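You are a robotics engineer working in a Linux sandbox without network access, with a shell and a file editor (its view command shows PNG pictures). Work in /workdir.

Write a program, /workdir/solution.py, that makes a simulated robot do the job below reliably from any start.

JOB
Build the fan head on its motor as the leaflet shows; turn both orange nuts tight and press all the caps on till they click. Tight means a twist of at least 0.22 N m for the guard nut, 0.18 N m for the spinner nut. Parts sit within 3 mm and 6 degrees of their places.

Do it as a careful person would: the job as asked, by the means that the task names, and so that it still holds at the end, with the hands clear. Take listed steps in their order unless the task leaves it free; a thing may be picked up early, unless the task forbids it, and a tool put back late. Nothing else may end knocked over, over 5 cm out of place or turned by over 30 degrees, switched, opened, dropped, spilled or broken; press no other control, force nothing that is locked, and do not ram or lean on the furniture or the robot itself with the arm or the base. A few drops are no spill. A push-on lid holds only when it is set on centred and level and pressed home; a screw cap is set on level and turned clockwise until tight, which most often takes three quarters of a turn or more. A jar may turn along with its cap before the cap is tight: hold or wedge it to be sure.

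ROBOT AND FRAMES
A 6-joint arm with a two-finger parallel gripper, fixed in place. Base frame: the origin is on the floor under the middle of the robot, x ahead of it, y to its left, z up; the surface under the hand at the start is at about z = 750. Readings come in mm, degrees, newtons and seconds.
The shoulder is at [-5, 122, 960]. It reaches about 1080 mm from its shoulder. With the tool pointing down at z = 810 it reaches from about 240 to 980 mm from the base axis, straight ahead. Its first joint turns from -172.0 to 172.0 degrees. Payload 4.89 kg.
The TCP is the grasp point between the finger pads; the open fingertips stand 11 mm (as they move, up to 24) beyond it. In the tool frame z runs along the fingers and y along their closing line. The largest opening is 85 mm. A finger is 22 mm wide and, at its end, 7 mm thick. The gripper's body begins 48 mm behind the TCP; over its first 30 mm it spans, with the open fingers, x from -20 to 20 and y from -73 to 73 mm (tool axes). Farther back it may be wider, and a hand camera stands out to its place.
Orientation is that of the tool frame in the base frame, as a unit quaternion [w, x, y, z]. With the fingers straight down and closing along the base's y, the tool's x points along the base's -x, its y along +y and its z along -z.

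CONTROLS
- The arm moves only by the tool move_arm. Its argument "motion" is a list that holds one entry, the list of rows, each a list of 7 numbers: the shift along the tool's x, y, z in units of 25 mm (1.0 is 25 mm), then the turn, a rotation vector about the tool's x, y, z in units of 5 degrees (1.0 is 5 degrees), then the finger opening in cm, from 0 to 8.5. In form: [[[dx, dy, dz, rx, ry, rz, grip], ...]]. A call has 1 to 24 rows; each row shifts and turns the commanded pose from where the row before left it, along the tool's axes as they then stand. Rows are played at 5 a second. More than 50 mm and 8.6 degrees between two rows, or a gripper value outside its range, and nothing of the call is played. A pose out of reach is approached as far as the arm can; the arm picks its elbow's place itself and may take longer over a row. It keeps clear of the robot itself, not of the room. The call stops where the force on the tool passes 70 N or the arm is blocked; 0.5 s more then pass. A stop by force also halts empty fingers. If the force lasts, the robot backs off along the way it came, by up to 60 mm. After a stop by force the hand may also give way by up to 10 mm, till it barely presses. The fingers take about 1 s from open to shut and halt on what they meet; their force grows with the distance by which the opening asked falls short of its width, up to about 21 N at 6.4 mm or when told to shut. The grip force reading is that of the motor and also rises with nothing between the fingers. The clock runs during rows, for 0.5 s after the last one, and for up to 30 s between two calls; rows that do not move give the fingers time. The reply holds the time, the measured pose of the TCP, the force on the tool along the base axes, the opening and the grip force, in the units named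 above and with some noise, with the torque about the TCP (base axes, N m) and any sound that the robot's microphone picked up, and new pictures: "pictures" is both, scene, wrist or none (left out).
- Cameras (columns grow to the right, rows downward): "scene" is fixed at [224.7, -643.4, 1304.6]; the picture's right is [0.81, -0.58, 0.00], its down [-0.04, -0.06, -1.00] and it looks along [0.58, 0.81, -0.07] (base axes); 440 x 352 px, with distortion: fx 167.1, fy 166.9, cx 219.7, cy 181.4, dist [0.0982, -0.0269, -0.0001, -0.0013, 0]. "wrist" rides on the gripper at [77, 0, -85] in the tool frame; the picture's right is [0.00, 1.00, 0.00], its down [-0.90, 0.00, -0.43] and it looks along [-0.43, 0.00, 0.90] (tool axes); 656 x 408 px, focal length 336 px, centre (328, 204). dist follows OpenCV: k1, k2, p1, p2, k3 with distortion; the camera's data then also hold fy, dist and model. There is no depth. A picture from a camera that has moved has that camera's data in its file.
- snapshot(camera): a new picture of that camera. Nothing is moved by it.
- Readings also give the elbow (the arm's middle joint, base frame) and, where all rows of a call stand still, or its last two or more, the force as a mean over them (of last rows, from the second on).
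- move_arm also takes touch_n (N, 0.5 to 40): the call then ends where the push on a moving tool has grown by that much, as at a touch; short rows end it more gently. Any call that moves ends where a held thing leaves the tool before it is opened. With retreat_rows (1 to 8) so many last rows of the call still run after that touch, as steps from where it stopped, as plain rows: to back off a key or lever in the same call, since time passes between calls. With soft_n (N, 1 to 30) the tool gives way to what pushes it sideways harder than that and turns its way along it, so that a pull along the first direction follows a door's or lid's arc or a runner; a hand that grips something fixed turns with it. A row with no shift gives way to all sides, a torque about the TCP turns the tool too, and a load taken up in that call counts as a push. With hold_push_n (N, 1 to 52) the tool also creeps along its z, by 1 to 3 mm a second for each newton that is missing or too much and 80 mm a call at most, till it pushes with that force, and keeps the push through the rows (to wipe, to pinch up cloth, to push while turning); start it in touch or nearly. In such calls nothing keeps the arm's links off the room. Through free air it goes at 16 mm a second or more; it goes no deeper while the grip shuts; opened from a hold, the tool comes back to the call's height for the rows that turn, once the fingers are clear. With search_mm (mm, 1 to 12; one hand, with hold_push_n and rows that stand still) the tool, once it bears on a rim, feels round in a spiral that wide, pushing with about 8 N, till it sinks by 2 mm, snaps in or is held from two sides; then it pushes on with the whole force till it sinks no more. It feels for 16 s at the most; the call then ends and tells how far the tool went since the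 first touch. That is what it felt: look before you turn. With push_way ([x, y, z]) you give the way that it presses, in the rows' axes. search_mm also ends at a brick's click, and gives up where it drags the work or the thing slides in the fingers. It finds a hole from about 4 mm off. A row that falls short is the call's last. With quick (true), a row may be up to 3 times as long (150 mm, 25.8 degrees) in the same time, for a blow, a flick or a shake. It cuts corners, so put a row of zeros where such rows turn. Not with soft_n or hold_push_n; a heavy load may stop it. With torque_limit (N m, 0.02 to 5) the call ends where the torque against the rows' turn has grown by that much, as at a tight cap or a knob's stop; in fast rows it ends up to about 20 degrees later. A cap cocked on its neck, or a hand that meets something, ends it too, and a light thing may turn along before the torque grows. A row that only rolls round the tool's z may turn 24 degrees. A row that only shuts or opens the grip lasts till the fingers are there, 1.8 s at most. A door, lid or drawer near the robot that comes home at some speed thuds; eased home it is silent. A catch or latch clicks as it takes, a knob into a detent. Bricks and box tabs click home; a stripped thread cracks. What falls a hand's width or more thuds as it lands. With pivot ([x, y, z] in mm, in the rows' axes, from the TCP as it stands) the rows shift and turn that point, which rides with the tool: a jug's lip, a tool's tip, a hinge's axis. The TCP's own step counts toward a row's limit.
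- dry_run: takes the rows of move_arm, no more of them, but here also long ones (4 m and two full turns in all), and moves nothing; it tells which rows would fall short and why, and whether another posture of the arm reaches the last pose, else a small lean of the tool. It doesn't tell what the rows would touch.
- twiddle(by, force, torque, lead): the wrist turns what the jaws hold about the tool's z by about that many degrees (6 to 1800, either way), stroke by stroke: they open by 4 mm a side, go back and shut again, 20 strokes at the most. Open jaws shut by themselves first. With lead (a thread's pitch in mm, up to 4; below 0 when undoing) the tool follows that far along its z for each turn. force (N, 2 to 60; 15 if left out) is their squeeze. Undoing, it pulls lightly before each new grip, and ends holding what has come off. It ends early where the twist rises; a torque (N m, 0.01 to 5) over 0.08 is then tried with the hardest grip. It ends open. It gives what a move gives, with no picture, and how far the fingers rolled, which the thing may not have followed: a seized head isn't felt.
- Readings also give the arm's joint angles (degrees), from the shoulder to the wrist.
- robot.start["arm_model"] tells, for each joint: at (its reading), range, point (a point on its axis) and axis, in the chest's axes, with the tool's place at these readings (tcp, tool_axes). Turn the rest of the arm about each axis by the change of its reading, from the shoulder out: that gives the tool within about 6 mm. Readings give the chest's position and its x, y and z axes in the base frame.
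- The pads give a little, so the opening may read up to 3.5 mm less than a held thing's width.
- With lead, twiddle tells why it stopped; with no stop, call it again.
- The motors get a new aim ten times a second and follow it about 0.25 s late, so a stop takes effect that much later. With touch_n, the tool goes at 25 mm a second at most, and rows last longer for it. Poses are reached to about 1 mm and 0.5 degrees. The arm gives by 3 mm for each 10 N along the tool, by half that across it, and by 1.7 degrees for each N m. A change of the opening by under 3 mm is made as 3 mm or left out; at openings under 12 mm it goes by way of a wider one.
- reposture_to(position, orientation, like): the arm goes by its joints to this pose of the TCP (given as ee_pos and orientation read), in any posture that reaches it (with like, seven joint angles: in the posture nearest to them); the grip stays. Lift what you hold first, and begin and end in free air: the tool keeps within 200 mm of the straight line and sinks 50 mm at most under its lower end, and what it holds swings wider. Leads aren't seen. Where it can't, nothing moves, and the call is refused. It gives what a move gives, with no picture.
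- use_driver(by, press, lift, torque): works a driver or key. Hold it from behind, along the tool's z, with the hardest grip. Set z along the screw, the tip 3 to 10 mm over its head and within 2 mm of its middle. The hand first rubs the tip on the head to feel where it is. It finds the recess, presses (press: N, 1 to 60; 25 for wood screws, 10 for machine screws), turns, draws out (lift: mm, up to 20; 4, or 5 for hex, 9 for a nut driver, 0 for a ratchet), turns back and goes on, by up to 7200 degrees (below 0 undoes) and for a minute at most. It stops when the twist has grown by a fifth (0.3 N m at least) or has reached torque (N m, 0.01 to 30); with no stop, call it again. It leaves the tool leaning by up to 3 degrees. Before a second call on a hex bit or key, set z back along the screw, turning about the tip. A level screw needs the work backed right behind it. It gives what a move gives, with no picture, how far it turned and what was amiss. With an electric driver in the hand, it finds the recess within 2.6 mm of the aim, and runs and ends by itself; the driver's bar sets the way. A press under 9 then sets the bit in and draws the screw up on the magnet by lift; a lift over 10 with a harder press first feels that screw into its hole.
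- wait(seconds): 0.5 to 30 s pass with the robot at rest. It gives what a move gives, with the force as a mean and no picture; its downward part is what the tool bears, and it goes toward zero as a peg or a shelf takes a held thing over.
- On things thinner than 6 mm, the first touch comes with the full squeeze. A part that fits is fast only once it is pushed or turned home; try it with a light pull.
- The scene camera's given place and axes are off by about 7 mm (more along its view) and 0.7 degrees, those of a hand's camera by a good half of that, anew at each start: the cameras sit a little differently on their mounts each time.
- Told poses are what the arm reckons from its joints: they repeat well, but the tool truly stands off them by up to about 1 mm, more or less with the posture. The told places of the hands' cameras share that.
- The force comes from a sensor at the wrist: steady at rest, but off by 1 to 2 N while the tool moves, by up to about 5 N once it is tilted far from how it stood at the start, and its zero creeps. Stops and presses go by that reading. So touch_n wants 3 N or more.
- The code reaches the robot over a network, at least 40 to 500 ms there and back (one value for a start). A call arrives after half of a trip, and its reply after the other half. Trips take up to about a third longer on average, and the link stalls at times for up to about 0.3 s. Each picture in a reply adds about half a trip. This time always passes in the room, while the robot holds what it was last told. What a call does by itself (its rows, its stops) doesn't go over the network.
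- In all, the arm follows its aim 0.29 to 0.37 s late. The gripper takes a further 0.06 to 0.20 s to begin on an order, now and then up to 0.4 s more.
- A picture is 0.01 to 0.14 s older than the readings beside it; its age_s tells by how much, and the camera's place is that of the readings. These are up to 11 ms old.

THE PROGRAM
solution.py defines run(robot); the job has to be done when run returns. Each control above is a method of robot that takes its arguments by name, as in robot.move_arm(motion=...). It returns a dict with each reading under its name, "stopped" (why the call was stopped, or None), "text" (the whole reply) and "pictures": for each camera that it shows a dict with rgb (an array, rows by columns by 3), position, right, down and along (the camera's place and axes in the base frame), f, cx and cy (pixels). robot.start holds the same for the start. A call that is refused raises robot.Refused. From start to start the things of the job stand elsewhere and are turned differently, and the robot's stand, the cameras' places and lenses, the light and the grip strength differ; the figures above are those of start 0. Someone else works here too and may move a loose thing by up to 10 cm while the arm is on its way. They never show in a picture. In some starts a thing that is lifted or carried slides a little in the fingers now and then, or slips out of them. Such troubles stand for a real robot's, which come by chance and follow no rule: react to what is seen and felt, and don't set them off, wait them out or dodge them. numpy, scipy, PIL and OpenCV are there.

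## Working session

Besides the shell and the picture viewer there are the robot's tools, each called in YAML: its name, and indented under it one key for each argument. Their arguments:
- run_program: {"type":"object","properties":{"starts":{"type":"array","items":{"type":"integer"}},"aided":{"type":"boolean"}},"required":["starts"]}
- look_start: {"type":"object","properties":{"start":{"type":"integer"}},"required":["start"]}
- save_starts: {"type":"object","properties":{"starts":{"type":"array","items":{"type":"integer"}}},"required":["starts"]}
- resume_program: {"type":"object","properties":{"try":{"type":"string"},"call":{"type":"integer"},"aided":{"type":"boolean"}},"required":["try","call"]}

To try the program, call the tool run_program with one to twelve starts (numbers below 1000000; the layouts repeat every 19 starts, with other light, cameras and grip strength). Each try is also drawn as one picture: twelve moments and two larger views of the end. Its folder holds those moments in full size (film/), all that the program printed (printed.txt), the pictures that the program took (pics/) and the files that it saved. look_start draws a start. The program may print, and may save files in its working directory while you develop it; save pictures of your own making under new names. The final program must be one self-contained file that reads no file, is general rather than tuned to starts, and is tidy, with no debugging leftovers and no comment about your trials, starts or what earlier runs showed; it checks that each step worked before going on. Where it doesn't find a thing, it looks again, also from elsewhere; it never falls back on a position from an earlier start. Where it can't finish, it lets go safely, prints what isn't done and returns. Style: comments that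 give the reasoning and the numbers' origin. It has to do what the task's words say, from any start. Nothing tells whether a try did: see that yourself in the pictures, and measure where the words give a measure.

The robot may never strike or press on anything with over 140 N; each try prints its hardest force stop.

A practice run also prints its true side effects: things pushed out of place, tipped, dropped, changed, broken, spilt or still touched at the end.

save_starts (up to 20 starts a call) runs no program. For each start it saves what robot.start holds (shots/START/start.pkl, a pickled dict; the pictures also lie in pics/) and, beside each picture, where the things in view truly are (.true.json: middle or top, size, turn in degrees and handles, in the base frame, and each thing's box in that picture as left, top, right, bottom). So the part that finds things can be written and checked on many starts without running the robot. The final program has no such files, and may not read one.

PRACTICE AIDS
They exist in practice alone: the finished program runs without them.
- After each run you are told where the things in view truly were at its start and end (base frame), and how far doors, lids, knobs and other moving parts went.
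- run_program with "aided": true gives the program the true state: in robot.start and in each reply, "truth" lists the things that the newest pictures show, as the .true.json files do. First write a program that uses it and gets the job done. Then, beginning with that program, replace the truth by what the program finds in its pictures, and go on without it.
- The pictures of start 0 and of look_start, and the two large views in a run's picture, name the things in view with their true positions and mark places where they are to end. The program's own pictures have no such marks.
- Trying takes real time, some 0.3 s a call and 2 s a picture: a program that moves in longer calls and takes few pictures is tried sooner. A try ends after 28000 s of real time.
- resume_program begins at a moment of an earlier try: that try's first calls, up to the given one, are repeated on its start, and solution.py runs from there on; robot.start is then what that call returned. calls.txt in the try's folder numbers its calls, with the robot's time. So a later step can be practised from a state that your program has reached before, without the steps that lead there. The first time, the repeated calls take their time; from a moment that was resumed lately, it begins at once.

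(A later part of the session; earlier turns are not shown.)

```bash
cd /workdir; ls; ls src dev; wc -l src/*.py; cat dev/mk.py; cat dev/wrap.py
```

```text
dev
pics
runs
shots
solution.py
src
start0
tmp
dev:
ba.py
collect.py
dims.py
ed.py
expA.py
expB.py
expC.py
holds.py
holds2.py
lib0.py
lib1.py
log.sh
meas.py
mk.py
mont.py
quals.py
show.py
t.py
tcal.py
tcap.py
tcap2.py
tdisc.py
tfind.py
thand.py
tinsp.py
tplan.py
trim.py
tstand.py
tv.py
tv2.py
tv3.py
twash.py
wrap.py

src:
a_geom.py
b_arm.py
c_view.py
d_fit.py
e_shapes.py
f_room.py
g_find.py
h_plan.py
i_job.py
  104 src/a_geom.py
  159 src/b_arm.py
   61 src/c_view.py
  152 src/d_fit.py
  133 src/e_shapes.py
  119 src/f_room.py
  170 src/g_find.py
  113 src/h_plan.py
  519 src/i_job.py
 1530 total
"""mk.py final | mk.py UPTO [run call]"""
import os,sys,glob,pickle
src=''.join(open(f).read() for f in sorted(glob.glob('/workdir/src/*.py')))
if sys.argv[1]!='final':
    st,call=None,0
    if len(sys.argv)>2:
        call=int(sys.argv[3]); st=pickle.load(open(f'/workdir/runs/{sys.argv[2]}/log.pk','rb'))['states'][call]; st['asked']=float(st['asked'])
    src+=f'\n\nSLIP={os.environ.get("SLIP",0)}\nUPTO={sys.argv[1]}\nCALL0={call}\nSTATE={st!r}\n'+open('/workdir/dev/wrap.py').read()
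compile(src,'solution.py','exec'); open('/workdir/solution.py','w').write(src); print(len(src.splitlines()),'lines')


# ---- development wrapper
import pickle,time,base64,traceback
np.set_printoptions(suppress=True,precision=1,linewidth=200,legacy='1.25')
LOG={'calls':{},'states':{},'ev':[]}; N=[CALL0]; JOB=[None]; KINDS={k.name:k for k in PARTS+[MOTOR]}; BRIEF=[]
def say(*a): print(f'{N[0]:4d} {JOB[0].arm.reply["clock"]:6.0f}',*a)
def pp(p): return (p.p.tolist(),p.R.tolist())
def up_(p): return Pose(p[0],np.array(p[1]))
def pt(t): return (t.kind.name,pp(t.pose),float(t.quality))
def ut(t): return Thing(KINDS[t[0]],up_(t[1]),t[2])
def loc(p): return JOB[0].bench.tray.inverse()(p)
def truth_of(t):
    T=[x for x in JOB[0].arm.reply.get('truth') or [] if x['name'].endswith(t.kind.name)]
    if not T: return ''
    m=t.pose([33.5,0,-5]) if t.kind is VANE else t.middle; x=min(T,key=lambda x:norm(np.array(x['centre'])-m))
    return f" err {m-x['centre']} tilt {x['tilt']}"+(f" dyaw {wrap(t.pose.yaw-x['yaw'],t.kind.period):.1f}" if t.kind.period else '')
def fmt(x):
    if isinstance(x,Thing): return f'<{x.kind.name} {loc(x.pose.p)} yaw {x.pose.yaw:.1f} tilt {slope(x.pose.axis):.1f} q {x.quality:.2f}{truth_of(x)}>'
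    if isinstance(x,Kind): return x.name
    if isinstance(x,Pose): return f'({loc(x.p)} yaw {wrap(azimuth(x.R[:,1])-90):.0f} lean {min(slope(-x.axis),slope(x.axis)):.0f})'
    if isinstance(x,Plan): return f'plan cost {x.cost:.1f} held {x.held.p} w {x.opening} {fmt(x.hand_at(x.thing.pose))} -> {fmt(x.hand_at(x.goal))}'
    if isinstance(x,(float,np.floating)): return f'{x:.2f}'
    if isinstance(x,(list,tuple,View)): return ''
    return str(x)
def watch(cls,name,after=None,before=None):
    if not hasattr(cls,name): return
    f=getattr(cls,name)
    def g(s,*a,**k):
        if before: before(s,*a,**k)
        try: r=f(s,*a,**k)
        except Trouble as e: say('  !!',name,e); BRIEF.append(f'{N[0]}:'+('DROP '+s.plan.thing.kind.name if 'dropped' in str(e) else 'SLIP '+s.plan.thing.kind.name+str(e)[22:30] if 'held thing' in str(e) else f'{name}:{str(e)[:60]}')); raise
        if name not in ('put_on','tighten','click','take'): say(' ',name,*[fmt(x) for x in a[:1]],'=>',fmt(r),after(s,r) if after else '')
        return r
    setattr(cls,name,g)
_note=Arm.note
def note(s,r):
    _note(s,r)
    if JOB[0]: N[0]+=1
    d={k:v for k,v in r.items() if k!='pictures'}
    if 'wrist' in (r.get('pictures') or {}): d['pictures']={'wrist':{k:v for k,v in r['pictures']['wrist'].items() if k!='rgb'}}
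    LOG['calls'][N[0]]=d
    if JOB[0]:
        keys=('clock','ee_pos','orientation','force','mean force','ft_torque','opening','grasp_force','joint','elbow','chest','picture','truth')
        extra=[l[:110] for l in r['text'].split('\n') if l.strip() and not l.strip().startswith(keys)]
        if extra: say('      ',loc(s.pose.p),'F',r['force'],'w',s.opening,' / '.join(extra))
Arm.note=note
class Enough(Exception): pass
def snap(s,kind,*a,**k):
    b=s.bench; LOG['states'][N[0]]=dict(mount=pp(b.mount),tray=pp(b.tray),loose=[pt(t) for t in b.loose],built=[pt(t) for t in b.built],asked=s.arm.asked)
    say('INSTALL',kind.name,len(b.built),'cpu %.0f'%time.process_time())
    if len(b.built)>UPTO: raise Enough
def hold_before(s,*a): s.was=s.plan.held
def hold_after(s,r):
    p=s.plan; d=p.held@s.was.inverse(); t=Thing(p.thing.kind,s.arm.pose@p.held); LOG['ev'].append((N[0],'hold',pt(t),pp(s.arm.pose@s.was)))
    return f'moved {p.held.p-s.was.p} turned {turn_of(d.R)}'+truth_of(t)
def seen_after(tag):
    def f(s,r):
        if r: LOG['ev'].append((N[0],tag,pt(r)))
        else: BRIEF.append(f'{N[0]}:{tag} none')
        return ''
    return f
def fallen_before(s,*a): s.n0=len(s.loose); LOG['ev'].append((N[0],'fallen',(s.lost[0].name,s.lost[1].tolist()),[pt(t) for t in s.built+s.loose],[pt(t) for t in s.mistaken]))
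def fallen_after(s,r):
    T=[(loc(x['centre']).round().tolist(),x['tilt']) for x in s.arm.reply.get('truth') or [] if x['name'].endswith(s.lost[0].name) and all(norm(x['centre']-t.middle)>20 for t in s.built+s.loose[:s.n0] if t.kind is s.lost[0])]
    return f'true {T} '+' '.join(fmt(t) for t in s.loose[s.n0:])
def flag(tag,bad):
    def f(s,r):
        if bad(r): BRIEF.append(f'{N[0]}:{tag}')
        return f'w {s.arm.opening}'
    return f
watch(Bench,'measure_motor',lambda s,r:f'{s.tray.p} yaw {s.tray.yaw:.2f} q {s.built[0].quality:.2f} mount {s.mount.p}')
watch(Bench,'survey',lambda s,r:''.join('\n            '+fmt(t) for t in s.loose))
watch(Bench,'inspect',seen_after('inspect')); watch(Bench,'which_way_round'); watch(Bench,'check_seat',seen_after('seat'))
watch(Job,'choose'); watch(Job,'put_down',lambda s,r:BRIEF.append(f'{N[0]}:put down {s.bench.loose[-1].kind.name}') or fmt(s.bench.loose[-1])); watch(Bench,'look_for_fallen',fallen_after,fallen_before); watch(Job,'grasp',flag('grasp failed',lambda r:not r)); watch(Job,'check_hold',hold_after,hold_before); watch(Job,'lower',lambda s,r:f'{loc((s.arm.pose@s.plan.held).p)} goal {loc(s.plan.goal.p)}'); watch(Job,'search',lambda s,r:BRIEF.append(f'{N[0]}:search {s.plan.thing.kind.name} {r}') or f'{loc((s.arm.pose@s.plan.held).p)}'); watch(Bench,'measure_rear_guard',lambda s,r:fmt(s.part(REAR_GUARD))); watch(Bench,'follow_hub',lambda s,r:fmt(s.part(HUB))); watch(Job,'press'); watch(Job,'wring'); watch(Job,'put_on'); watch(Job,'tighten'); watch(Job,'click'); watch(Job,'take')
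_install=Job.install; SKIP=[0]
def install(s,*a,**k):
    if SKIP[0]>0: SKIP[0]-=1; return
    snap(s,*a,**k); return _install(s,*a,**k)
Job.install=install
_carry=Job.carry; _play=Arm.play; DROP=[None]; RNG=[None]; DROPPED=set()
def carry(s,rise):
    RNG[0]=RNG[0] or np.random.default_rng(int(abs(s.bench.mount.p.sum())*1e6)+CALL0); n=len(s.bench.built)
    if n not in DROPPED and RNG[0].random()<SLIP: DROP[0]=int(RNG[0].integers(3,19))
    DROPPED.add(n); return _carry(s,rise)
def play(s,rows,**k):
    if DROP[0] is None: return _play(s,rows,**k)
    n,DROP[0]=min(DROP[0],len(rows)-2),None; w=min(8.5,s.opening/10+2)
    _play(s,rows[:n]+[r[:6]+[w] for r in rows[n:n+3]]); say('DROP row',n,loc(s.pose.p)); s.stopped='dropped'
Job.carry=carry; Arm.play=play
_mrg=Bench.measure_rear_guard; Bench.measure_rear_guard=lambda s:SKIP[0] or _mrg(s)
_init=Job.__init__
def init(s,robot):
    _init(s,robot); JOB[0]=s
    if STATE:
        b=s.bench; b.mount,b.tray=up_(STATE['mount']),up_(STATE['tray']); b.loose=[ut(t) for t in STATE['loose']]; b.built=[ut(t) for t in STATE['built']]; s.arm.asked=STATE['asked']
        s.prepare=lambda:None; SKIP[0]=len(b.built)-1
Job.__init__=init
_run=run
def run(robot):
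    try: _run(robot)
    except Enough: print('enough')
    except Exception: print(traceback.format_exc()[-900:])
    b=JOB[0].bench; LOG['mount']=pp(b.mount); LOG['tray']=pp(b.tray); pickle.dump(LOG,open('log.pk','wb'))
    print(' '*2600+'built',len(b.built)-1,'clicks',JOB[0].arm.clicks,'cpu %.0f'%time.process_time(),[b for b in BRIEF if 'DROP' not in b][-12:])
```

```bash
cd /workdir; cat src/a_geom.py src/b_arm.py src/c_view.py
```

```text
"""Builds the fan head on its motor, in the order of the leaflet.

Units are mm, degrees, newtons and seconds; places are in the base frame unless said otherwise.
"""
from dataclasses import dataclass
from functools import lru_cache

import cv2
import numpy as np
from scipy.spatial.transform import Rotation

# ------------------------------------------------------------------------------------ geometry

EX, EY, UP = np.eye(3)
FLAT = np.array([1.0, 1.0, 0.0])
FINGERS_DOWN = np.diag([-1.0, 1.0, -1.0])


def turn(vector):
    """The matrix of a rotation vector."""
    return Rotation.from_rotvec(np.array(vector, float), degrees=True).as_matrix()


def turn_of(matrix):
    """The rotation vector of a matrix."""
    return Rotation.from_matrix(matrix).as_rotvec(degrees=True)


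def norm(vectors):
    return np.linalg.norm(vectors, axis=-1)


def unit(vectors):
    return vectors / np.maximum(norm(vectors), 1e-9)[..., None]


def heading(angles):
    """Level unit vectors at these angles from the x axis."""
    a = np.radians(angles)
    return np.stack([np.cos(a), np.sin(a), 0 * a], -1)


def azimuth(vector):
    return np.degrees(np.arctan2(vector[1], vector[0]))


def wrap(angle, period=360.0):
    return (angle + period / 2) % period - period / 2


def apart(a, b):
    """Distance as seen from above."""
    return norm((a - b)[..., :2])


def slope(axis):
    """Angle of a unit vector from straight up."""
    return np.degrees(np.arccos(np.clip(axis[2], -1, 1)))


def lean_to(axis):
    """The shortest rotation vector that takes 'up' to this unit vector."""
    return unit(np.cross(UP, axis) + 1e-7 * EX) * slope(axis)


def hand_turn(yaw, pitch=0.0):
    """Fingers down with the camera looking toward yaw; a pitch swings the fingertips that way too."""
    return turn(yaw * UP) @ FINGERS_DOWN @ turn(-pitch * EY)


class Pose:
    """A place p and an orientation R."""

    def __init__(self, p=(0, 0, 0), R=None):
        self.p = np.array(p, float)
        self.R = np.eye(3) if R is None else R

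    def __call__(self, points):
        return np.asarray(points, float) @ self.R.T + self.p

    def __matmul__(self, other):
        return Pose(self(other.p), self.R @ other.R)

    def __add__(self, shift):
        return Pose(self.p + shift, self.R)

    def inverse(self):
        return Pose(-self.R.T @ self.p, self.R.T)

    def nudged(self, step):
        """Shifted by step[:3] and turned by step[3:], in its own axes."""
        return self @ Pose(step[:3], turn(step[3:]))

    def at_height(self, z):
        return Pose([self.p[0], self.p[1], z], self.R)

    @property
    def axis(self):
        return self.R[:, 2]

    @property
    def yaw(self):
        return azimuth(self.R[:, 0])


# ------------------------------------------------------------------------------------- the arm

# Link lengths, from arm_model with the joints set square.
SHOULDER = np.array([60.0, 0.0, 960.0])
UPPER_ARM, FOREARM, SIDE_OFFSET, WRIST_LINK, WRIST_TO_TCP = 425.0, 392.0, 134.0, 100.0, 242.0
STRETCH = 813.0   # shoulder to wrist with the elbow still bent by 11 degrees
ROLL = 165.0      # the last joint ends at 175
WIDE, SHUT = 85.0, 0.0
HALF_FINGER = 11.0


def wrist(pose):
    """The wrist's two joint centres and the first joint's angle for a pose of the tool."""
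    outer = pose.p - WRIST_TO_TCP * pose.axis
    swing = azimuth(outer - SHOULDER) - np.degrees(np.arcsin(min(1.0, SIDE_OFFSET / apart(outer, SHOULDER))))
    inner = outer - WRIST_LINK * unit(np.cross(pose.axis, heading(swing + 90)))
    return outer, inner, swing


def stretch(pose):
    return norm(wrist(pose)[1] - SHOULDER)


def roll(pose):
    """The last joint's angle. It grows as the tool turns clockwise, seen from above."""
    outer, inner, _ = wrist(pose)
    back = unit(inner - outer)
    return np.degrees(np.arctan2(pose.R[:, 0] @ np.cross(pose.axis, back), pose.R[:, 0] @ back))


def reachable(pose):
    """Whether the arm gets there with some bend to spare for small corrections."""
    return 200 < stretch(pose) <= STRETCH - 6 and abs(roll(pose)) <= ROLL


def within_reach(pose):
    """The same place, with the fingers leaning outward as far as it takes to get there."""
    outward = turn(-0.5 * heading(azimuth(pose.p - SHOULDER) + 90))
    for _ in range(90):
        if stretch(pose) <= STRETCH:
            break
        pose = Pose(pose.p, outward @ pose.R)
    return pose


def fingertip(opening):
    """How far the tips stand beyond the TCP: the arc of a 57 mm link, fitted to touches at five openings."""
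    return np.sqrt(57.15 ** 2 - (opening / 2 - 5.6) ** 2) - 33.6


def lowest_corner(hand, opening):
    """The height of the lowest corner of the pads."""
    return hand([[x, 0, fingertip(opening)] for x in (-HALF_FINGER, HALF_FINGER)])[:, 2].min()


def lean_and_yaw(pose):
    """An orientation as a lean and a yaw, the yaw counted within the last joint's range."""
    lean = lean_to(-pose.axis)
    yaw = azimuth((turn(-lean) @ pose.R @ FINGERS_DOWN)[:, 0])
    middle = wrist(pose)[2] - roll(pose)
    return lean, middle + wrap(yaw - middle)


def between(a, b, step, swing):
    """Poses from a to b, at most step (mm) and swing (degrees) apart, easing in and out."""
    (lean_a, yaw_a), (lean_b, yaw_b) = lean_and_yaw(a), lean_and_yaw(b)
    mixed = min(swing, 7.0)   # the limit is 8.6 degrees; the rest is kept for within_reach
    rows = max(norm(b.p - a.p) / step, norm(lean_b - lean_a) / mixed, 1e-3)
    # Rows that only roll may turn 24 degrees, so what does not fit in on the way is rolled halfway.
    free = np.sqrt(max((max(rows, 3) * mixed) ** 2 - norm(lean_b - lean_a) ** 2, 0))
    along = yaw_b - yaw_a if swing <= mixed else np.clip(yaw_b - yaw_a, -free, free)
    rolled = yaw_b - yaw_a - along
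    rows = max(rows, np.hypot(along, norm(lean_b - lean_a)) / mixed)
    ramp = [0.35] if step > 16 and norm(b.p - a.p) > 16 else []
    shares = ramp + [1.0] * int(np.ceil(rows - 2 * sum(ramp))) + ramp
    shares = np.cumsum(shares) / np.sum(shares)
    half, rolls = (len(shares) + 1) // 2, int(np.ceil(abs(rolled) / swing))
    stations = [(s, 0.0) for s in shares[:half]]
    stations += [(shares[half - 1], rolled * (i + 1) / rolls) for i in range(rolls)]
    stations += [(s, rolled) for s in shares[half:]]
    return [within_reach(Pose(a.p + s * (b.p - a.p),
                              turn(lean_a + s * (lean_b - lean_a)) @ hand_turn(yaw_a + s * along + extra)))
            for s, extra in stations]


class Trouble(Exception):
    """A step did not go as planned."""


class Arm:
    """Moves the tool to poses in the base frame and keeps the newest readings."""

    def __init__(self, robot):
        self.robot = robot
        self.asked = WIDE
        self.clicks = 0
        self.note(robot.start)

    def note(self, reply):
        w, x, y, z = reply["orientation"]
        self.reply = reply
        self.pose = Pose(reply["ee_pos"], Rotation.from_quat([x, y, z, w]).as_matrix())
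        self.opening = reply["opening"]
        self.stopped = reply["stopped"] or ""
        self.clicks += any(sound in str(reply.get("heard")) for sound in ("snap", "click"))

    def row(self, shift=(0, 0, 0), rotation=(0, 0, 0)):
        return [float(x) / 25 for x in shift] + [float(x) / 5 for x in rotation] + [float(self.asked) / 10]

    def play(self, rows, **options):
        """Plays rows, 24 to a call, until one is stopped."""
        for first in range(0, len(rows), 24):
            last = first + 24 >= len(rows)
            given = {k: v for k, v in options.items() if last or k != "pictures"}
            self.note(self.robot.move_arm(motion=[rows[first:first + 24]], **given))
            if self.stopped:
                break

    def rows_between(self, now, goal, step, swing):
        rows = []
        for pose in between(now, goal, step, swing):
            change = now.inverse() @ pose
            rotation = turn_of(change.R)
            if norm(change.p) < 1e-6 and norm(rotation[:2]) < 1e-3:
                rows.append(self.row(rotation=rotation[2] * UP))
            else:
                n = max(1, int(np.ceil(norm(rotation) / 8.5)))
                rows += [self.row(turn(-rotation * i / n) @ change.p / n, rotation / n) for i in range(n)]
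            now = pose
        return rows

    def follow(self, *legs, swing=23.5, rest=0, **options):
        """Goes through legs, each a finger opening or a pose with its mm per row, then rests for so many rows."""
        rows, now = [], self.pose
        for leg in legs:
            if np.isscalar(leg):
                self.asked = min(leg, WIDE)
                rows.append(self.row())
            else:
                goal = within_reach(leg[0])
                rows += self.rows_between(now, goal, leg[1], swing)
                now = goal
        self.play(rows + [self.row()] * rest, **options)
        if self.stopped and "touch_n" not in options:
            raise Trouble("the arm was " + self.stopped)

    def feel(self, *legs, slack=0.0):
        """Goes down until the tool touches something; gives how far it stays above the last pose.

        The force reading is rough in motion, so a touch counts only if it comes again at the same height.
        """
        short = np.inf
        for _ in range(4):
            self.follow(*legs, touch_n=3)
            legs, before, short = legs[-1:], short, self.pose.p[2] - legs[-1][0].p[2]
            if not self.stopped or short < slack or short > before - 0.7:
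                break
        return short


# ------------------------------------------------------------------------------------ pictures

def finger_pieces(opening):
    """The fingers as convex pieces in the tool frame: pad, knuckle and links of each."""
    y, z = opening / 2, fingertip(opening)
    pad = [(y, z), (y + 7, z), (y + 15, z - 18), (y + 15, z - 40), (y, z - 40)]
    outer_link = [(y + 1, z - 39), (y + 31, z - 45), (70, -80), (6, -80)]
    inner_link = [(y + 1, z - 42), (y + 13, z - 42), (19, -80), (6, -80)]
    return [np.array([(x, side * b, c) for b, c in section for x in (-half, half)])
            for section, half in ((pad, 9.0), (outer_link, 12.0), (inner_link, 18.0)) for side in (-1, 1)]


def told_mount(arm):
    picture = arm.reply["pictures"]["wrist"]
    axes = np.array([picture["right"], picture["down"], picture["along"]]).T
    return arm.pose.inverse() @ Pose(picture["position"], turn(turn_of(axes)))


class View:
    """One picture of the wrist camera. mount is the camera's pose in the tool frame."""

    def __init__(self, arm, mount):
        picture = arm.reply["pictures"]["wrist"]
        self.hand, self.camera = arm.pose, arm.pose @ mount
        self.focal = picture["f"]
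        self.centre = np.array([picture["cx"], picture["cy"]]) - 0.5
        self.rgb = cv2.GaussianBlur(np.asarray(picture["rgb"], np.float32), (0, 0), 0.7)
        self.free = np.zeros(self.rgb.shape[:2], np.uint8)
        self.free[3:-3, 3:-3] = 1
        for piece in finger_pieces(arm.opening):
            self.hide(arm.pose(piece))

    def hide(self, points):
        """Takes the part of the picture that a convex body covers out of use."""
        if self.camera.inverse()(points)[:, 2].max() > 0:
            hull = cv2.convexHull(self.project(points).round().astype(np.int32))
            cv2.fillConvexPoly(self.free, hull, 0)
            cv2.polylines(self.free, [hull], True, 0, 4)

    def pixels(self, points):
        """Where points given in the camera's frame appear."""
        return points[..., :2] / np.maximum(points[..., 2:], 5.0) * self.focal + self.centre

    def project(self, points):
        return self.pixels(self.camera.inverse()(points))

    def colours(self, pixels):
        return self.read(self.rgb, pixels, cv2.INTER_LINEAR)

    def shows(self, pixels):
        return self.read(self.free, pixels, cv2.INTER_NEAREST) > 0

    @staticmethod
    def read(image, pixels, method):
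        if not pixels.size:
            return np.zeros(pixels.shape[:-1] + image.shape[2:])
        table = np.float32(pixels).reshape(len(pixels), -1, 2)
        values = cv2.remap(image, table, None, method, borderMode=cv2.BORDER_REPLICATE)
        return values.reshape(pixels.shape[:-1] + image.shape[2:])
```

```bash
cd /workdir; cat src/d_fit.py src/e_shapes.py src/f_room.py
```

```text
# ------------------------------------------------------------------- matching outlines to edges

# Weights on log colour: whatever the light's strength or cast, a part reads about 1 above the tray.
TEAL, ORANGE, GOLD, BLUE = np.array([[-2, 1.2, 0.8], [2.5, -2.5, 0], [0, 1.4, -1.4], [-2.5, 0, 2.5]], np.float32)
# In the hand's shadow a black cap is hardly darker than its ground, but it is greyer.
LIGHT, DARK, GREY, ANY = np.array([[0.3, 1.2, 2.1], [-2.8, -1, 0.8], [-6, -0.3, 5.5], [0, 0, 0]], np.float32)
SAMPLES = np.random.default_rng(0).uniform(-1, 1, (1500, 12))
SAMPLES *= np.linspace(0, 1, len(SAMPLES))[:, None] ** 0.3


def stands_out(inside, outside, tints):
    """How far two colours differ the way the tint says; ANY takes a difference in brightness either way."""
    ratio = np.log((inside + 10) / (outside + 10))
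    return np.where(tints.any(axis=-1), np.einsum("...c,...c", ratio, tints), np.abs(ratio @ LIGHT))


def cross(a, b):
    return a[..., 0] * b[..., 1] - a[..., 1] * b[..., 0]


class Outline:
    """The silhouette of convex pieces taken together or, for a hole, the view through all its rings."""

    def __init__(self, tint, *pieces, hole=False, behind=(), spacing=4.0):
        self.tint, self.pieces, self.hole, self.behind, self.spacing = tint, pieces, hole, behind, spacing

    def trace(self, view, seen):
        """Points on the outline and its normals in the picture; seen is the pose in the camera's frame."""
        hulls = []
        for piece in (*self.pieces, *self.behind):
            pixels = view.pixels(seen(piece))
            order = cv2.convexHull(np.float32(pixels), returnPoints=False)[:, 0]
            order = np.append(order, order[0])
            hulls.append((piece[order], pixels[order], np.diff(pixels[order], axis=0)))
        points, normals = [], []
        for corners, pixels, sides in hulls[:len(self.pieces)]:
            run = np.append(0, np.cumsum(norm(sides))) + 1e-6 * np.arange(len(pixels))
            count = int(np.clip(run[-1] / self.spacing, 8, 120))
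            side, share = np.divmod(np.interp((np.arange(count) + 0.5) / count * run[-1], run, range(len(run))), 1)
            side = side.astype(int)
            on = corners[side] + share[:, None] * (corners[side + 1] - corners[side])
            at = view.pixels(seen(on))
            keep = np.ones(count, bool)
            for _, other, other_sides in hulls:
                if other is not pixels:
                    depth = cross(unit(other_sides), at[:, None] - other[:-1]).min(axis=1)
                    keep &= depth > 0 if self.hole else depth < -0.5
            points.append(on[keep])
            normals.append(unit(sides[side[keep]][:, ::-1]) * ((-1, 1) if self.hole else (1, -1)))
        points = np.vstack(points)
        return points, np.vstack(normals), np.tile(self.tint, (len(points), 1))


def trace(shape, view, seen):
    """Points, normals and tints of a shape, which is a list of outlines."""
    return [np.vstack(column) for column in zip(*(outline.trace(view, seen) for outline in shape))]


class Edges:
    """How much each place across a shape's outline looks like its edge, from 0 to 1."""

    def __init__(self, shape, view, seen, reach):
        points, normals, tints = trace(shape, view, seen)
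        pixels = view.pixels(seen(points))
        shown = view.shows(pixels)
        self.view, self.points, self.normals, self.pixels = view, points[shown], normals[shown], pixels[shown]
        self.steps = np.arange(-round(2 * reach), round(2 * reach) + 1) / 2
        self.contrast = self.strength = np.zeros((0, len(self.steps)))
        if len(self.points):
            wide = np.arange(-3, len(self.steps) + 3) / 2 + self.steps[0]
            across = self.pixels[:, None] + wide[:, None] * self.normals[:, None]
            colours = view.colours(across)
            right_way = np.clip(4 * stands_out(colours[:, :-6], colours[:, 6:], tints[shown, None]), 0, 1)
            self.contrast = norm(colours[:, 5:-1] - colours[:, 1:-5])
            relative = self.contrast / (norm(colours[:, 5:-1] + colours[:, 1:-5]) / 2 + 30)
            self.strength = relative / (relative + 0.08) * (0.3 + 0.7 * right_way * view.shows(across[:, 3:-3]))

    def offsets(self, seen):
        """How far the outline moves along its normals if the shape is at this pose instead."""
        return ((self.view.pixels(seen(self.points)) - self.pixels) * self.normals).sum(axis=1)

    def score(self, offsets):
        index = np.clip(np.rint(2 * (offsets - self.steps[0])).astype(int), 0, len(self.steps) - 1)
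        return self.strength[np.arange(len(self.points)), index].sum(axis=-1)

    def nearest(self, spread):
        """For each point the offset and the strength of the best edge close by."""
        before, here, after = self.contrast[:, :-2], self.contrast[:, 1:-1], self.contrast[:, 2:]
        peaks = self.strength[:, 1:-1] * ((here >= before) & (here > after))
        best = np.arange(len(here)), (peaks * np.exp(-0.5 * (self.steps[1:-1] / spread) ** 2)).argmax(axis=1)
        fraction = (after - before)[best] / np.maximum(2 * (2 * here - before - after)[best], 1e-6)
        return self.steps[1:-1][best[1]] + np.clip(fraction, -0.5, 0.5) / 2, peaks[best]


def adjust(shape, views, seen, leeway):
    """Finds the values, each within about its leeway of zero, at which the shape fits the pictures best.

    seen(values, view) is the shape's pose in the camera's frame. Also gives the share of the outline
    that then lies on an edge.
    """
    leeway = np.array(leeway, float)
    basis = np.diag(leeway)[leeway > 0]
    x, quality = np.zeros(len(basis)), 0.0
    # Wide rounds try many values at once and keep the best; the narrow ones are least squares.
    for width, spread in ((1, 0), (0.5, 0), (0.2, 0), (0, 2), (0, 1.5), (0, 1), (0, 1)):
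        trials = SAMPLES[:, :len(x)] * width
        scores, normal, pull, count, quality = 0.0, 4 * np.eye(len(x)), -4 * x, 0, 0.0
        for view in views:
            pose = seen(x @ basis, view)
            edges = Edges(shape, view, pose, 4 + 30 * width)
            slopes = np.array([edges.offsets(seen(x @ basis + 0.01 * step, view)) * 100 for step in basis])
            count += len(edges.points)
            if width:
                scores = scores + edges.score(trials @ slopes)
            else:
                miss, strength = edges.nearest(spread)
                weight = strength ** 2 / (1 + (2 * miss / spread) ** 2)
                normal, pull = normal + slopes * weight @ slopes.T, pull + slopes * weight @ miss
                quality += (strength * np.exp(-0.5 * (miss / 0.9) ** 2)).sum()
        if count < 8:
            return x @ basis, 0.0
        if width:
            x = x + trials[np.argmax(scores / count - 0.02 * ((x + trials) ** 2).sum(axis=1))]
        else:
            x, quality = x + np.linalg.solve(normal, pull), quality / count
    return x @ basis, quality


def fit(shape, views, guess, leeway):
    """The pose near a guess that fits the pictures, and its quality; leeway is in the guess's own axes."""
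    step, quality = adjust(shape, views, lambda step, view: view.camera.inverse() @ guess.nudged(step), leeway)
    return guess.nudged(step), quality


def likeness(shape, views, pose, shifts, margin=2.5, most=48):
    """For each shift of a pose, how well the colours a margin inside and outside the outline suit it."""
    total, count = np.zeros(len(shifts)), np.zeros(len(shifts))
    for view in views:
        seen = view.camera.inverse() @ pose
        if seen.p[2] < 40 or np.any(np.abs(view.pixels(seen.p) - view.centre) > view.centre + 60):
            continue
        traced = trace(shape, view, seen)
        points, normals, tints = (column[::1 + len(column) // most] for column in traced)
        pixels = view.pixels(seen(points) + (shifts @ view.camera.R)[:, None])
        out = normals * max(2.0, margin * view.focal / seen.p[2])
        shown = view.shows(pixels + out) & view.shows(pixels - out)
        suits = stands_out(view.colours(pixels - out), view.colours(pixels + out), tints)
        total += (np.clip(suits, -0.5, 1) * shown).mean(axis=1)
        count += shown.mean(axis=1)
    return total / np.maximum(count + 0.1, min(0.6 * len(views), 1.1))


# ---------------------------------------------------------------------------------- the things

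def ring(radius, z, at=np.zeros(3), sides=36):
    return at + radius * heading(np.arange(sides) * 360 / sides) + z * UP


def lathe(*profile, at=np.zeros(3), sides=36):
    return np.vstack([ring(radius, z, at, sides) for radius, z in profile])


def box(xs, ys, zs, yaw=0.0):
    return np.array([(x, y, z) for x in xs for y in ys for z in zs]) @ turn(yaw * UP).T


def bore(tint, radius, low, high, at=np.zeros(3)):
    return Outline(tint, ring(radius, low, at), ring(radius, high, at), hole=True)


def blade():
    """A vane's blade: half its width along its length, pitched by 22 degrees with a slight twist."""
    x = np.array([19.1, 22.3, 26.4, 31.2, 36.5, 42.1, 47.8, 53.3, 58.4, 62.9, 66.6, 69.3, 71.0, 71.6])
    half = np.array([4.2, 9.4, 15.4, 21.6, 26.0, 28.0, 28.1, 27.1, 24.7, 21.3, 17.0, 12.0, 7.0, 1.8])
    across = half[:, None] * heading(22.2 - 0.19 * (x - 45))[:, [2, 0, 1]]
    return np.vstack([x[:, None] * EX + side * across + z * UP for side in (-1, 1) for z in (-5.1, -3.9)])


def spokes(angles, distance, top, radius):
    return [(*(distance * heading(a))[:2], top, radius) for a in angles]


def sockets(tint):
    return [Outline(tint, ring(5, 16, SOCKET_CIRCLE * heading(a)), box((18, 25.8), (-1.95, 1.95), [16], a), spacing=3)
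            for a in FIVE]


@dataclass(eq=False)
class Kind:
    """A kind of part. Its frame has z up from the middle of its underside."""
    name: str
    radius: float
    height: float
    shape: list
    width: float = 0.0    # between the pads
    tips: float = 0.0     # the fingertips reach down to this height on it
    seat: float = 0.0     # its height over the tray once it is put on
    plunge: float = 0.0   # how far it slides down to its seat after it meets its shaft, pins or socket
    period: float = 0.0   # it looks the same after this turn; 0 where its turn does not matter
    count: int = 1
    afar: list = None     # the shape to scan for from high up, where it is not the whole one
    bulk: list = None     # upright cylinders and hoops (see prism) that cover it, where one cylinder will not do


SIX, FIVE = np.arange(0, 360, 60), np.arange(0, 360, 72)
PIN_CIRCLE, SOCKET_CIRCLE = 111.3, 16.5

# Sizes are fitted to the parts' edges in close pictures from several sides; the seats add up from them.
MOTOR = Kind("motor", 60, 150, [
    Outline(LIGHT, lathe((43, 88), (42.4, 89.4), (41, 90)), behind=[lathe((43, 76), (43, 50))]),
    Outline(ANY, lathe((15.9, 90), (15.9, 107))),
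    Outline(ANY, lathe((3.9, 112), (3.9, 148.1))),
    Outline(BLUE, np.vstack([box((-59.7, 59.7), (-59.7, 59.7), (2, 12.3)), box((-58.2, 58.2), (-58.2, 58.2), [13.8])]),
            behind=[lathe((46, 90), (56, 30), (56, 10))], spacing=6)],
    period=90, bulk=[(0, 0, 30, 56), (0, 0, 90, 46), (0, 0, 108, 16), (0, 0, 150, 4), *spokes((0, 180), 34, 99, 4)])
REAR_GUARD = Kind("rear guard", 119, 52, [
    Outline(LIGHT, lathe((101.5, 25), (101.5, 38.7), sides=72),
            *[box((100, 118.8), (-8, 8), (36.2, 38.7), a) for a in SIX]),
    Outline(LIGHT, ring(97.8, 25, sides=72), ring(97.8, 38.7, sides=72), hole=True),
    Outline(LIGHT, lathe((42.8, 0.3), (42.8, 3.3))), bore(LIGHT, 16.8, 0.3, 3.3),
    *[bore(LIGHT, 3.9, 0.3, 3.3, 34 * heading(a)) for a in SIX]],
    width=21.5, tips=28, seat=90, plunge=18, period=60,
    bulk=[(0, 0, 3, 102), (0, 0, 7, 10, 91), (0, 0, 13, 5, 96), (0, 0, 39, 2, 99.7), *spokes(SIX, PIN_CIRCLE, 48, 9)])
FRONT_GUARD = Kind("front guard", 119, 51, [
    Outline(LIGHT, ring(101.5, 1.9, sides=72),
            *[np.vstack([lathe((7.4, 0), (7.4, 3), at=111 * heading(a), sides=16), box([100], (-7.4, 7.4), (0, 3), a)])
              for a in SIX]),
    Outline(LIGHT, lathe((25, 37.4), (25, 48.9), (22, 51))),
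    *[bore(LIGHT, 3.9, 0, 3, PIN_CIRCLE * heading(a)) for a in SIX]],
    width=50, tips=41, seat=129.5, plunge=13, period=60,
    bulk=[(0, 0, 14, 102), (0, 0, 24, 98), (0, 0, 33, 89), (0, 0, 40, 74), (0, 0, 51, 25), (0, 0, 57, 6),
          *spokes(SIX, 111, 3, 8)])
WASHER = Kind("guard washer", 25, 3, [
    Outline(GREY + DARK / 3, lathe((24.9, -0.4), (24.9, 2.6))), bore(GREY + DARK / 3, 17.3, -0.4, 2.6)],
    width=49, tips=-1.5, seat=93, plunge=15)
GUARD_NUT = Kind("guard nut", 25, 14, [
    Outline(ORANGE, lathe((24.4, -0.3), (24.4, 13.7))), bore(ORANGE, 16.6, -0.3, 13.7)],
    width=49.5, tips=5, seat=103, plunge=5)
COLLAR = Kind("drive collar", 9.5, 6, [
    Outline(GOLD, lathe((9, 0), (9.6, 0.6), (9.6, 5.4), (9, 6))), Outline(ANY, ring(4, 6))],
    width=19, tips=0.5, seat=112, plunge=38)
HUB = Kind("vane hub", 26, 16, [
    Outline(DARK, lathe((25.8, 0), (25.8, 16))), Outline(DARK, ring(4.2, 16)), *sockets(DARK)],
    width=51.6, tips=4, seat=118, plunge=32, period=72)
HUB_WITH_VANES = HUB.shape[:1] + sockets(ANY)
DISC = Kind("clamp disc", 26, 5, [Outline(2 * LIGHT, lathe((25.9, 0.1), (25.9, 4.9))), Outline(DARK, ring(4.2, 4.5))],
            width=52, tips=-0.5, seat=134, plunge=16)
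SPINNER = Kind("spinner nut", 15, 22, [
    Outline(ORANGE, lathe((14.8, 0.6), (14.8, 14.5), (12, 19.2), (8, 21.6), (3, 22.4)))],
    width=29.6, tips=3, seat=146, plunge=4)
RIM_CAP = Kind("rim cap", 7, 14, [
    Outline(GREY, lathe((6.7, 0.1), (6.7, 11.7), (4, 13.6), (1, 14.1)), spacing=3),
    Outline(ANY, ring(6.7, 11.7), spacing=5)],
    width=13.6, tips=5, seat=134, plunge=8, count=6, afar=[Outline(DARK, lathe((6.7, 0), (6.7, 13)))])
HUB_CAP = Kind("hub cap", 19, 10.5, [Outline(TEAL, lathe((19.1, 0.1), (19.1, 6.2), (15.8, 10.5)))],
               width=38, tips=1, seat=182, plunge=5)
# A vane's frame is at the top of its peg instead, with x toward the blade.
VANE = Kind("vane", 4.5, 0, [
    Outline(TEAL, lathe((4.5, 0), (4.5, -11)), box((0, 24.2), (-1.55, 1.55), (0, -11)), blade(), spacing=3)],
    width=9, tips=-4.3, seat=134, plunge=11, period=360, count=5, afar=[Outline(TEAL, ring(25.5, 12))],
    bulk=[(0, 0, 0, 4.5), (12, 0, 0, 3), (45, 0, -1, 28), (46, 9, 7, 19)])
BLADE_MIDDLE = np.array([46.0, 0.0, -4.5])
# The parts, those that are easiest to tell first.
PARTS = [REAR_GUARD, FRONT_GUARD, VANE, GUARD_NUT, SPINNER, HUB_CAP, HUB, WASHER, COLLAR, RIM_CAP, DISC]


@dataclass(eq=False)
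class Thing:
    kind: Kind
    pose: Pose
    quality: float = 0.0

    @property
    def middle(self):
        return self.pose(BLADE_MIDDLE if self.kind is VANE else self.kind.height / 2 * UP)

    @property
    def corners(self):
        return self.pose(np.vstack([piece for outline in self.kind.shape for piece in outline.pieces]))

    @property
    def lying(self):
        return slope(self.pose.axis) > 60


# ---------------------------------------------------------------------------- room for the hand

# The tray in the motor's frame: x along its length, y away from the vanes' blocks, z from its floor.
TRAY_LOW, TRAY_HIGH, TABLE = np.array([-430.0, -215.0]), np.array([430.0, 125.0]), -8.0
TRAY_MIDDLE = (TRAY_LOW + TRAY_HIGH) / 2
STANDS = [(-155, 70, 9.0), (-155, -85, 8.0), (155, -10, 9.0), (365, -164, 6.0)]
BLOCKS = [(x, -196, 21.0) for x in (-140, -70, 0, 70, 140)]


def on_ground(tray, places):
    """These places, let down onto the table, the tray or a stand."""
    local = tray.inverse()(places)
    local[..., 2] = np.where(((local[..., :2] > TRAY_LOW) & (local[..., :2] < TRAY_HIGH)).all(axis=-1), 0, TABLE)
    for stand in STANDS:
        local[..., 2] = np.where(apart(local, np.array(stand)) < 14, stand[2], local[..., 2])
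    return tray(local)


def prism(frame, x, y, top, radius=0.0, hoop=0.0, half=(0, 0)):
    """An upright obstacle, as a row of numbers: a point, a hoop or a rectangle, widened by a radius."""
    return [*frame([x, y, top]), *heading(frame.yaw)[:2], *half, hoop, radius]


def woodwork(tray):
    """The tray's rim, the stands, the washer's two rails and the vanes' blocks with their fins."""
    (x, y), (long, wide) = TRAY_MIDDLE, TRAY_HIGH - TRAY_MIDDLE - 3
    rows = [prism(tray, x, y + side * wide, 4.5, 3, half=(long, 0)) for side in (-1, 1)]
    rows += [prism(tray, x + side * long, y, 4.5, 3, half=(0, wide)) for side in (-1, 1)]
    rows += [prism(tray, *stand, 5) for stand in STANDS] + [prism(tray, *STANDS[0], half=(12, 25))]
    for x, y, top in BLOCKS:
        rows += [prism(tray, x, y, top, half=(11, 11)), prism(tray, x, y + 17, top - 4, half=(1.5, 7))]
    return rows


def ground(tray):
    """The table and the tray's floor, drawn 3 mm low since the fingertips are meant to come close to them."""
    return [prism(tray, 0, 0, TABLE - 3, 2000), prism(tray, *TRAY_MIDDLE, -3, half=TRAY_HIGH - TRAY_MIDDLE)]


def leaflet(tray):
    """The leaflet leans back somewhere behind the tray, so that whole side is kept clear."""
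    return [prism(tray, 100, 220 + 0.7 * top, top + 40, half=(330, 60)) for top in range(0, 240, 40)]


def prisms(things):
    rows = []
    for thing in things:
        kind = thing.kind
        if kind.bulk:
            rows += [prism(thing.pose, *cylinder) for cylinder in kind.bulk]
        else:
            corners = thing.corners - thing.middle
            rows.append(prism(Pose(thing.middle), 0, 0, corners[:, 2].max(), norm(corners[:, :2]).max()))
    return rows


def joint(a, b):
    """The distance from a body that is bounded two ways, given the distance each way."""
    return np.where((a > 0) & (b > 0), np.hypot(a, b), np.maximum(a, b))


def sideways(points, obstacles):
    """Each point's distance from each obstacle as seen from above; below zero inside it."""
    x, y, _, cos, sin, long, wide, hoop, radius = np.transpose(obstacles)
    dx, dy = points[..., 0, None] - x, points[..., 1, None] - y
    core = joint(np.abs(dx * cos + dy * sin) - long, np.abs(dy * cos - dx * sin) - wide)
    return np.where(hoop > 0, np.abs(core - hoop), core) - radius


def gaps(points, obstacles):
    """Each point's distance from the nearest obstacle."""
    return joint(sideways(points, obstacles), points[..., 2, None] - np.transpose(obstacles)[2]).min(axis=-1)


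def tops(points, obstacles, within=0.0):
    """The height of the highest obstacle within so far of each point."""
    return np.where(sideways(points, obstacles) < within, np.transpose(obstacles)[2], 0).max(axis=-1)


@lru_cache
def hand_balls(opening):
    """The hand as balls (x, y, z, radius) in the tool frame.

    The tips are drawn 2 mm short: heights are known well, and the hand feels its way down.
    """
    y, z = opening / 2, fingertip(opening)
    finger = [(x, y + out, z - back, 0) for x in np.linspace(-HALF_FINGER, HALF_FINGER, 5)
              for out, back in ((0, 2), (7, 2), (0, 12), (12, 12), (0, 22), (15, 22))]
    finger += [(0, y + 9, z - 34, 14), (0, y + 14, z - 50, 19), (0, max(y + 11, 30), -62, 22)]
    body = [(0, 0, -70, 28), (0, 0, -125, 52), (0, 0, -180, 52), (0, 0, -242, 65), (82, 0, -98, 30)]
    body += [(*point, 12) for point in ring(40, -88, sides=20)]
    return np.array(body + [(x, side * b, c, radius) for x, b, c, radius in finger for side in (-1, 1)])


def out_of_sight(place, hand, obstacles):
    """Whether something stands between the camera and a place."""
    return gaps(np.linspace(place, hand([77, 0, -85]), 24)[7:], obstacles).min() < 6


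def crowding(hand, opening, obstacles):
    """A cost that grows as the hand comes within 6 mm of something.

    The hand comes and goes from straight above, so a pose that is free has a free way too.
    """
    balls = hand_balls(opening)
    gap = (gaps(np.vstack([hand(balls[:, :3]), wrist(hand)[1]]), obstacles) - np.append(balls[:, 3], 55)).min()
    return 0.3 * max(0.0, 6 - gap) ** 2 if gap > -4 else np.inf


def passing_heights(places, balls, turns, obstacles):
    """How high the TCP has to be at each place for balls that ride with the tool to clear all by 15 mm.

    This holds for each of the tool's orientations in turns, and while it swings about the vertical.
    """
    reaches = [(norm(offset[:2]) + radius + 15, radius + 15 - offset[2])
               for R in turns for offset, radius in zip(balls[:, :3] @ R.T, balls[:, 3])]
    return np.max([tops(places, obstacles, out) + down for out, down in reaches], axis=0)
```

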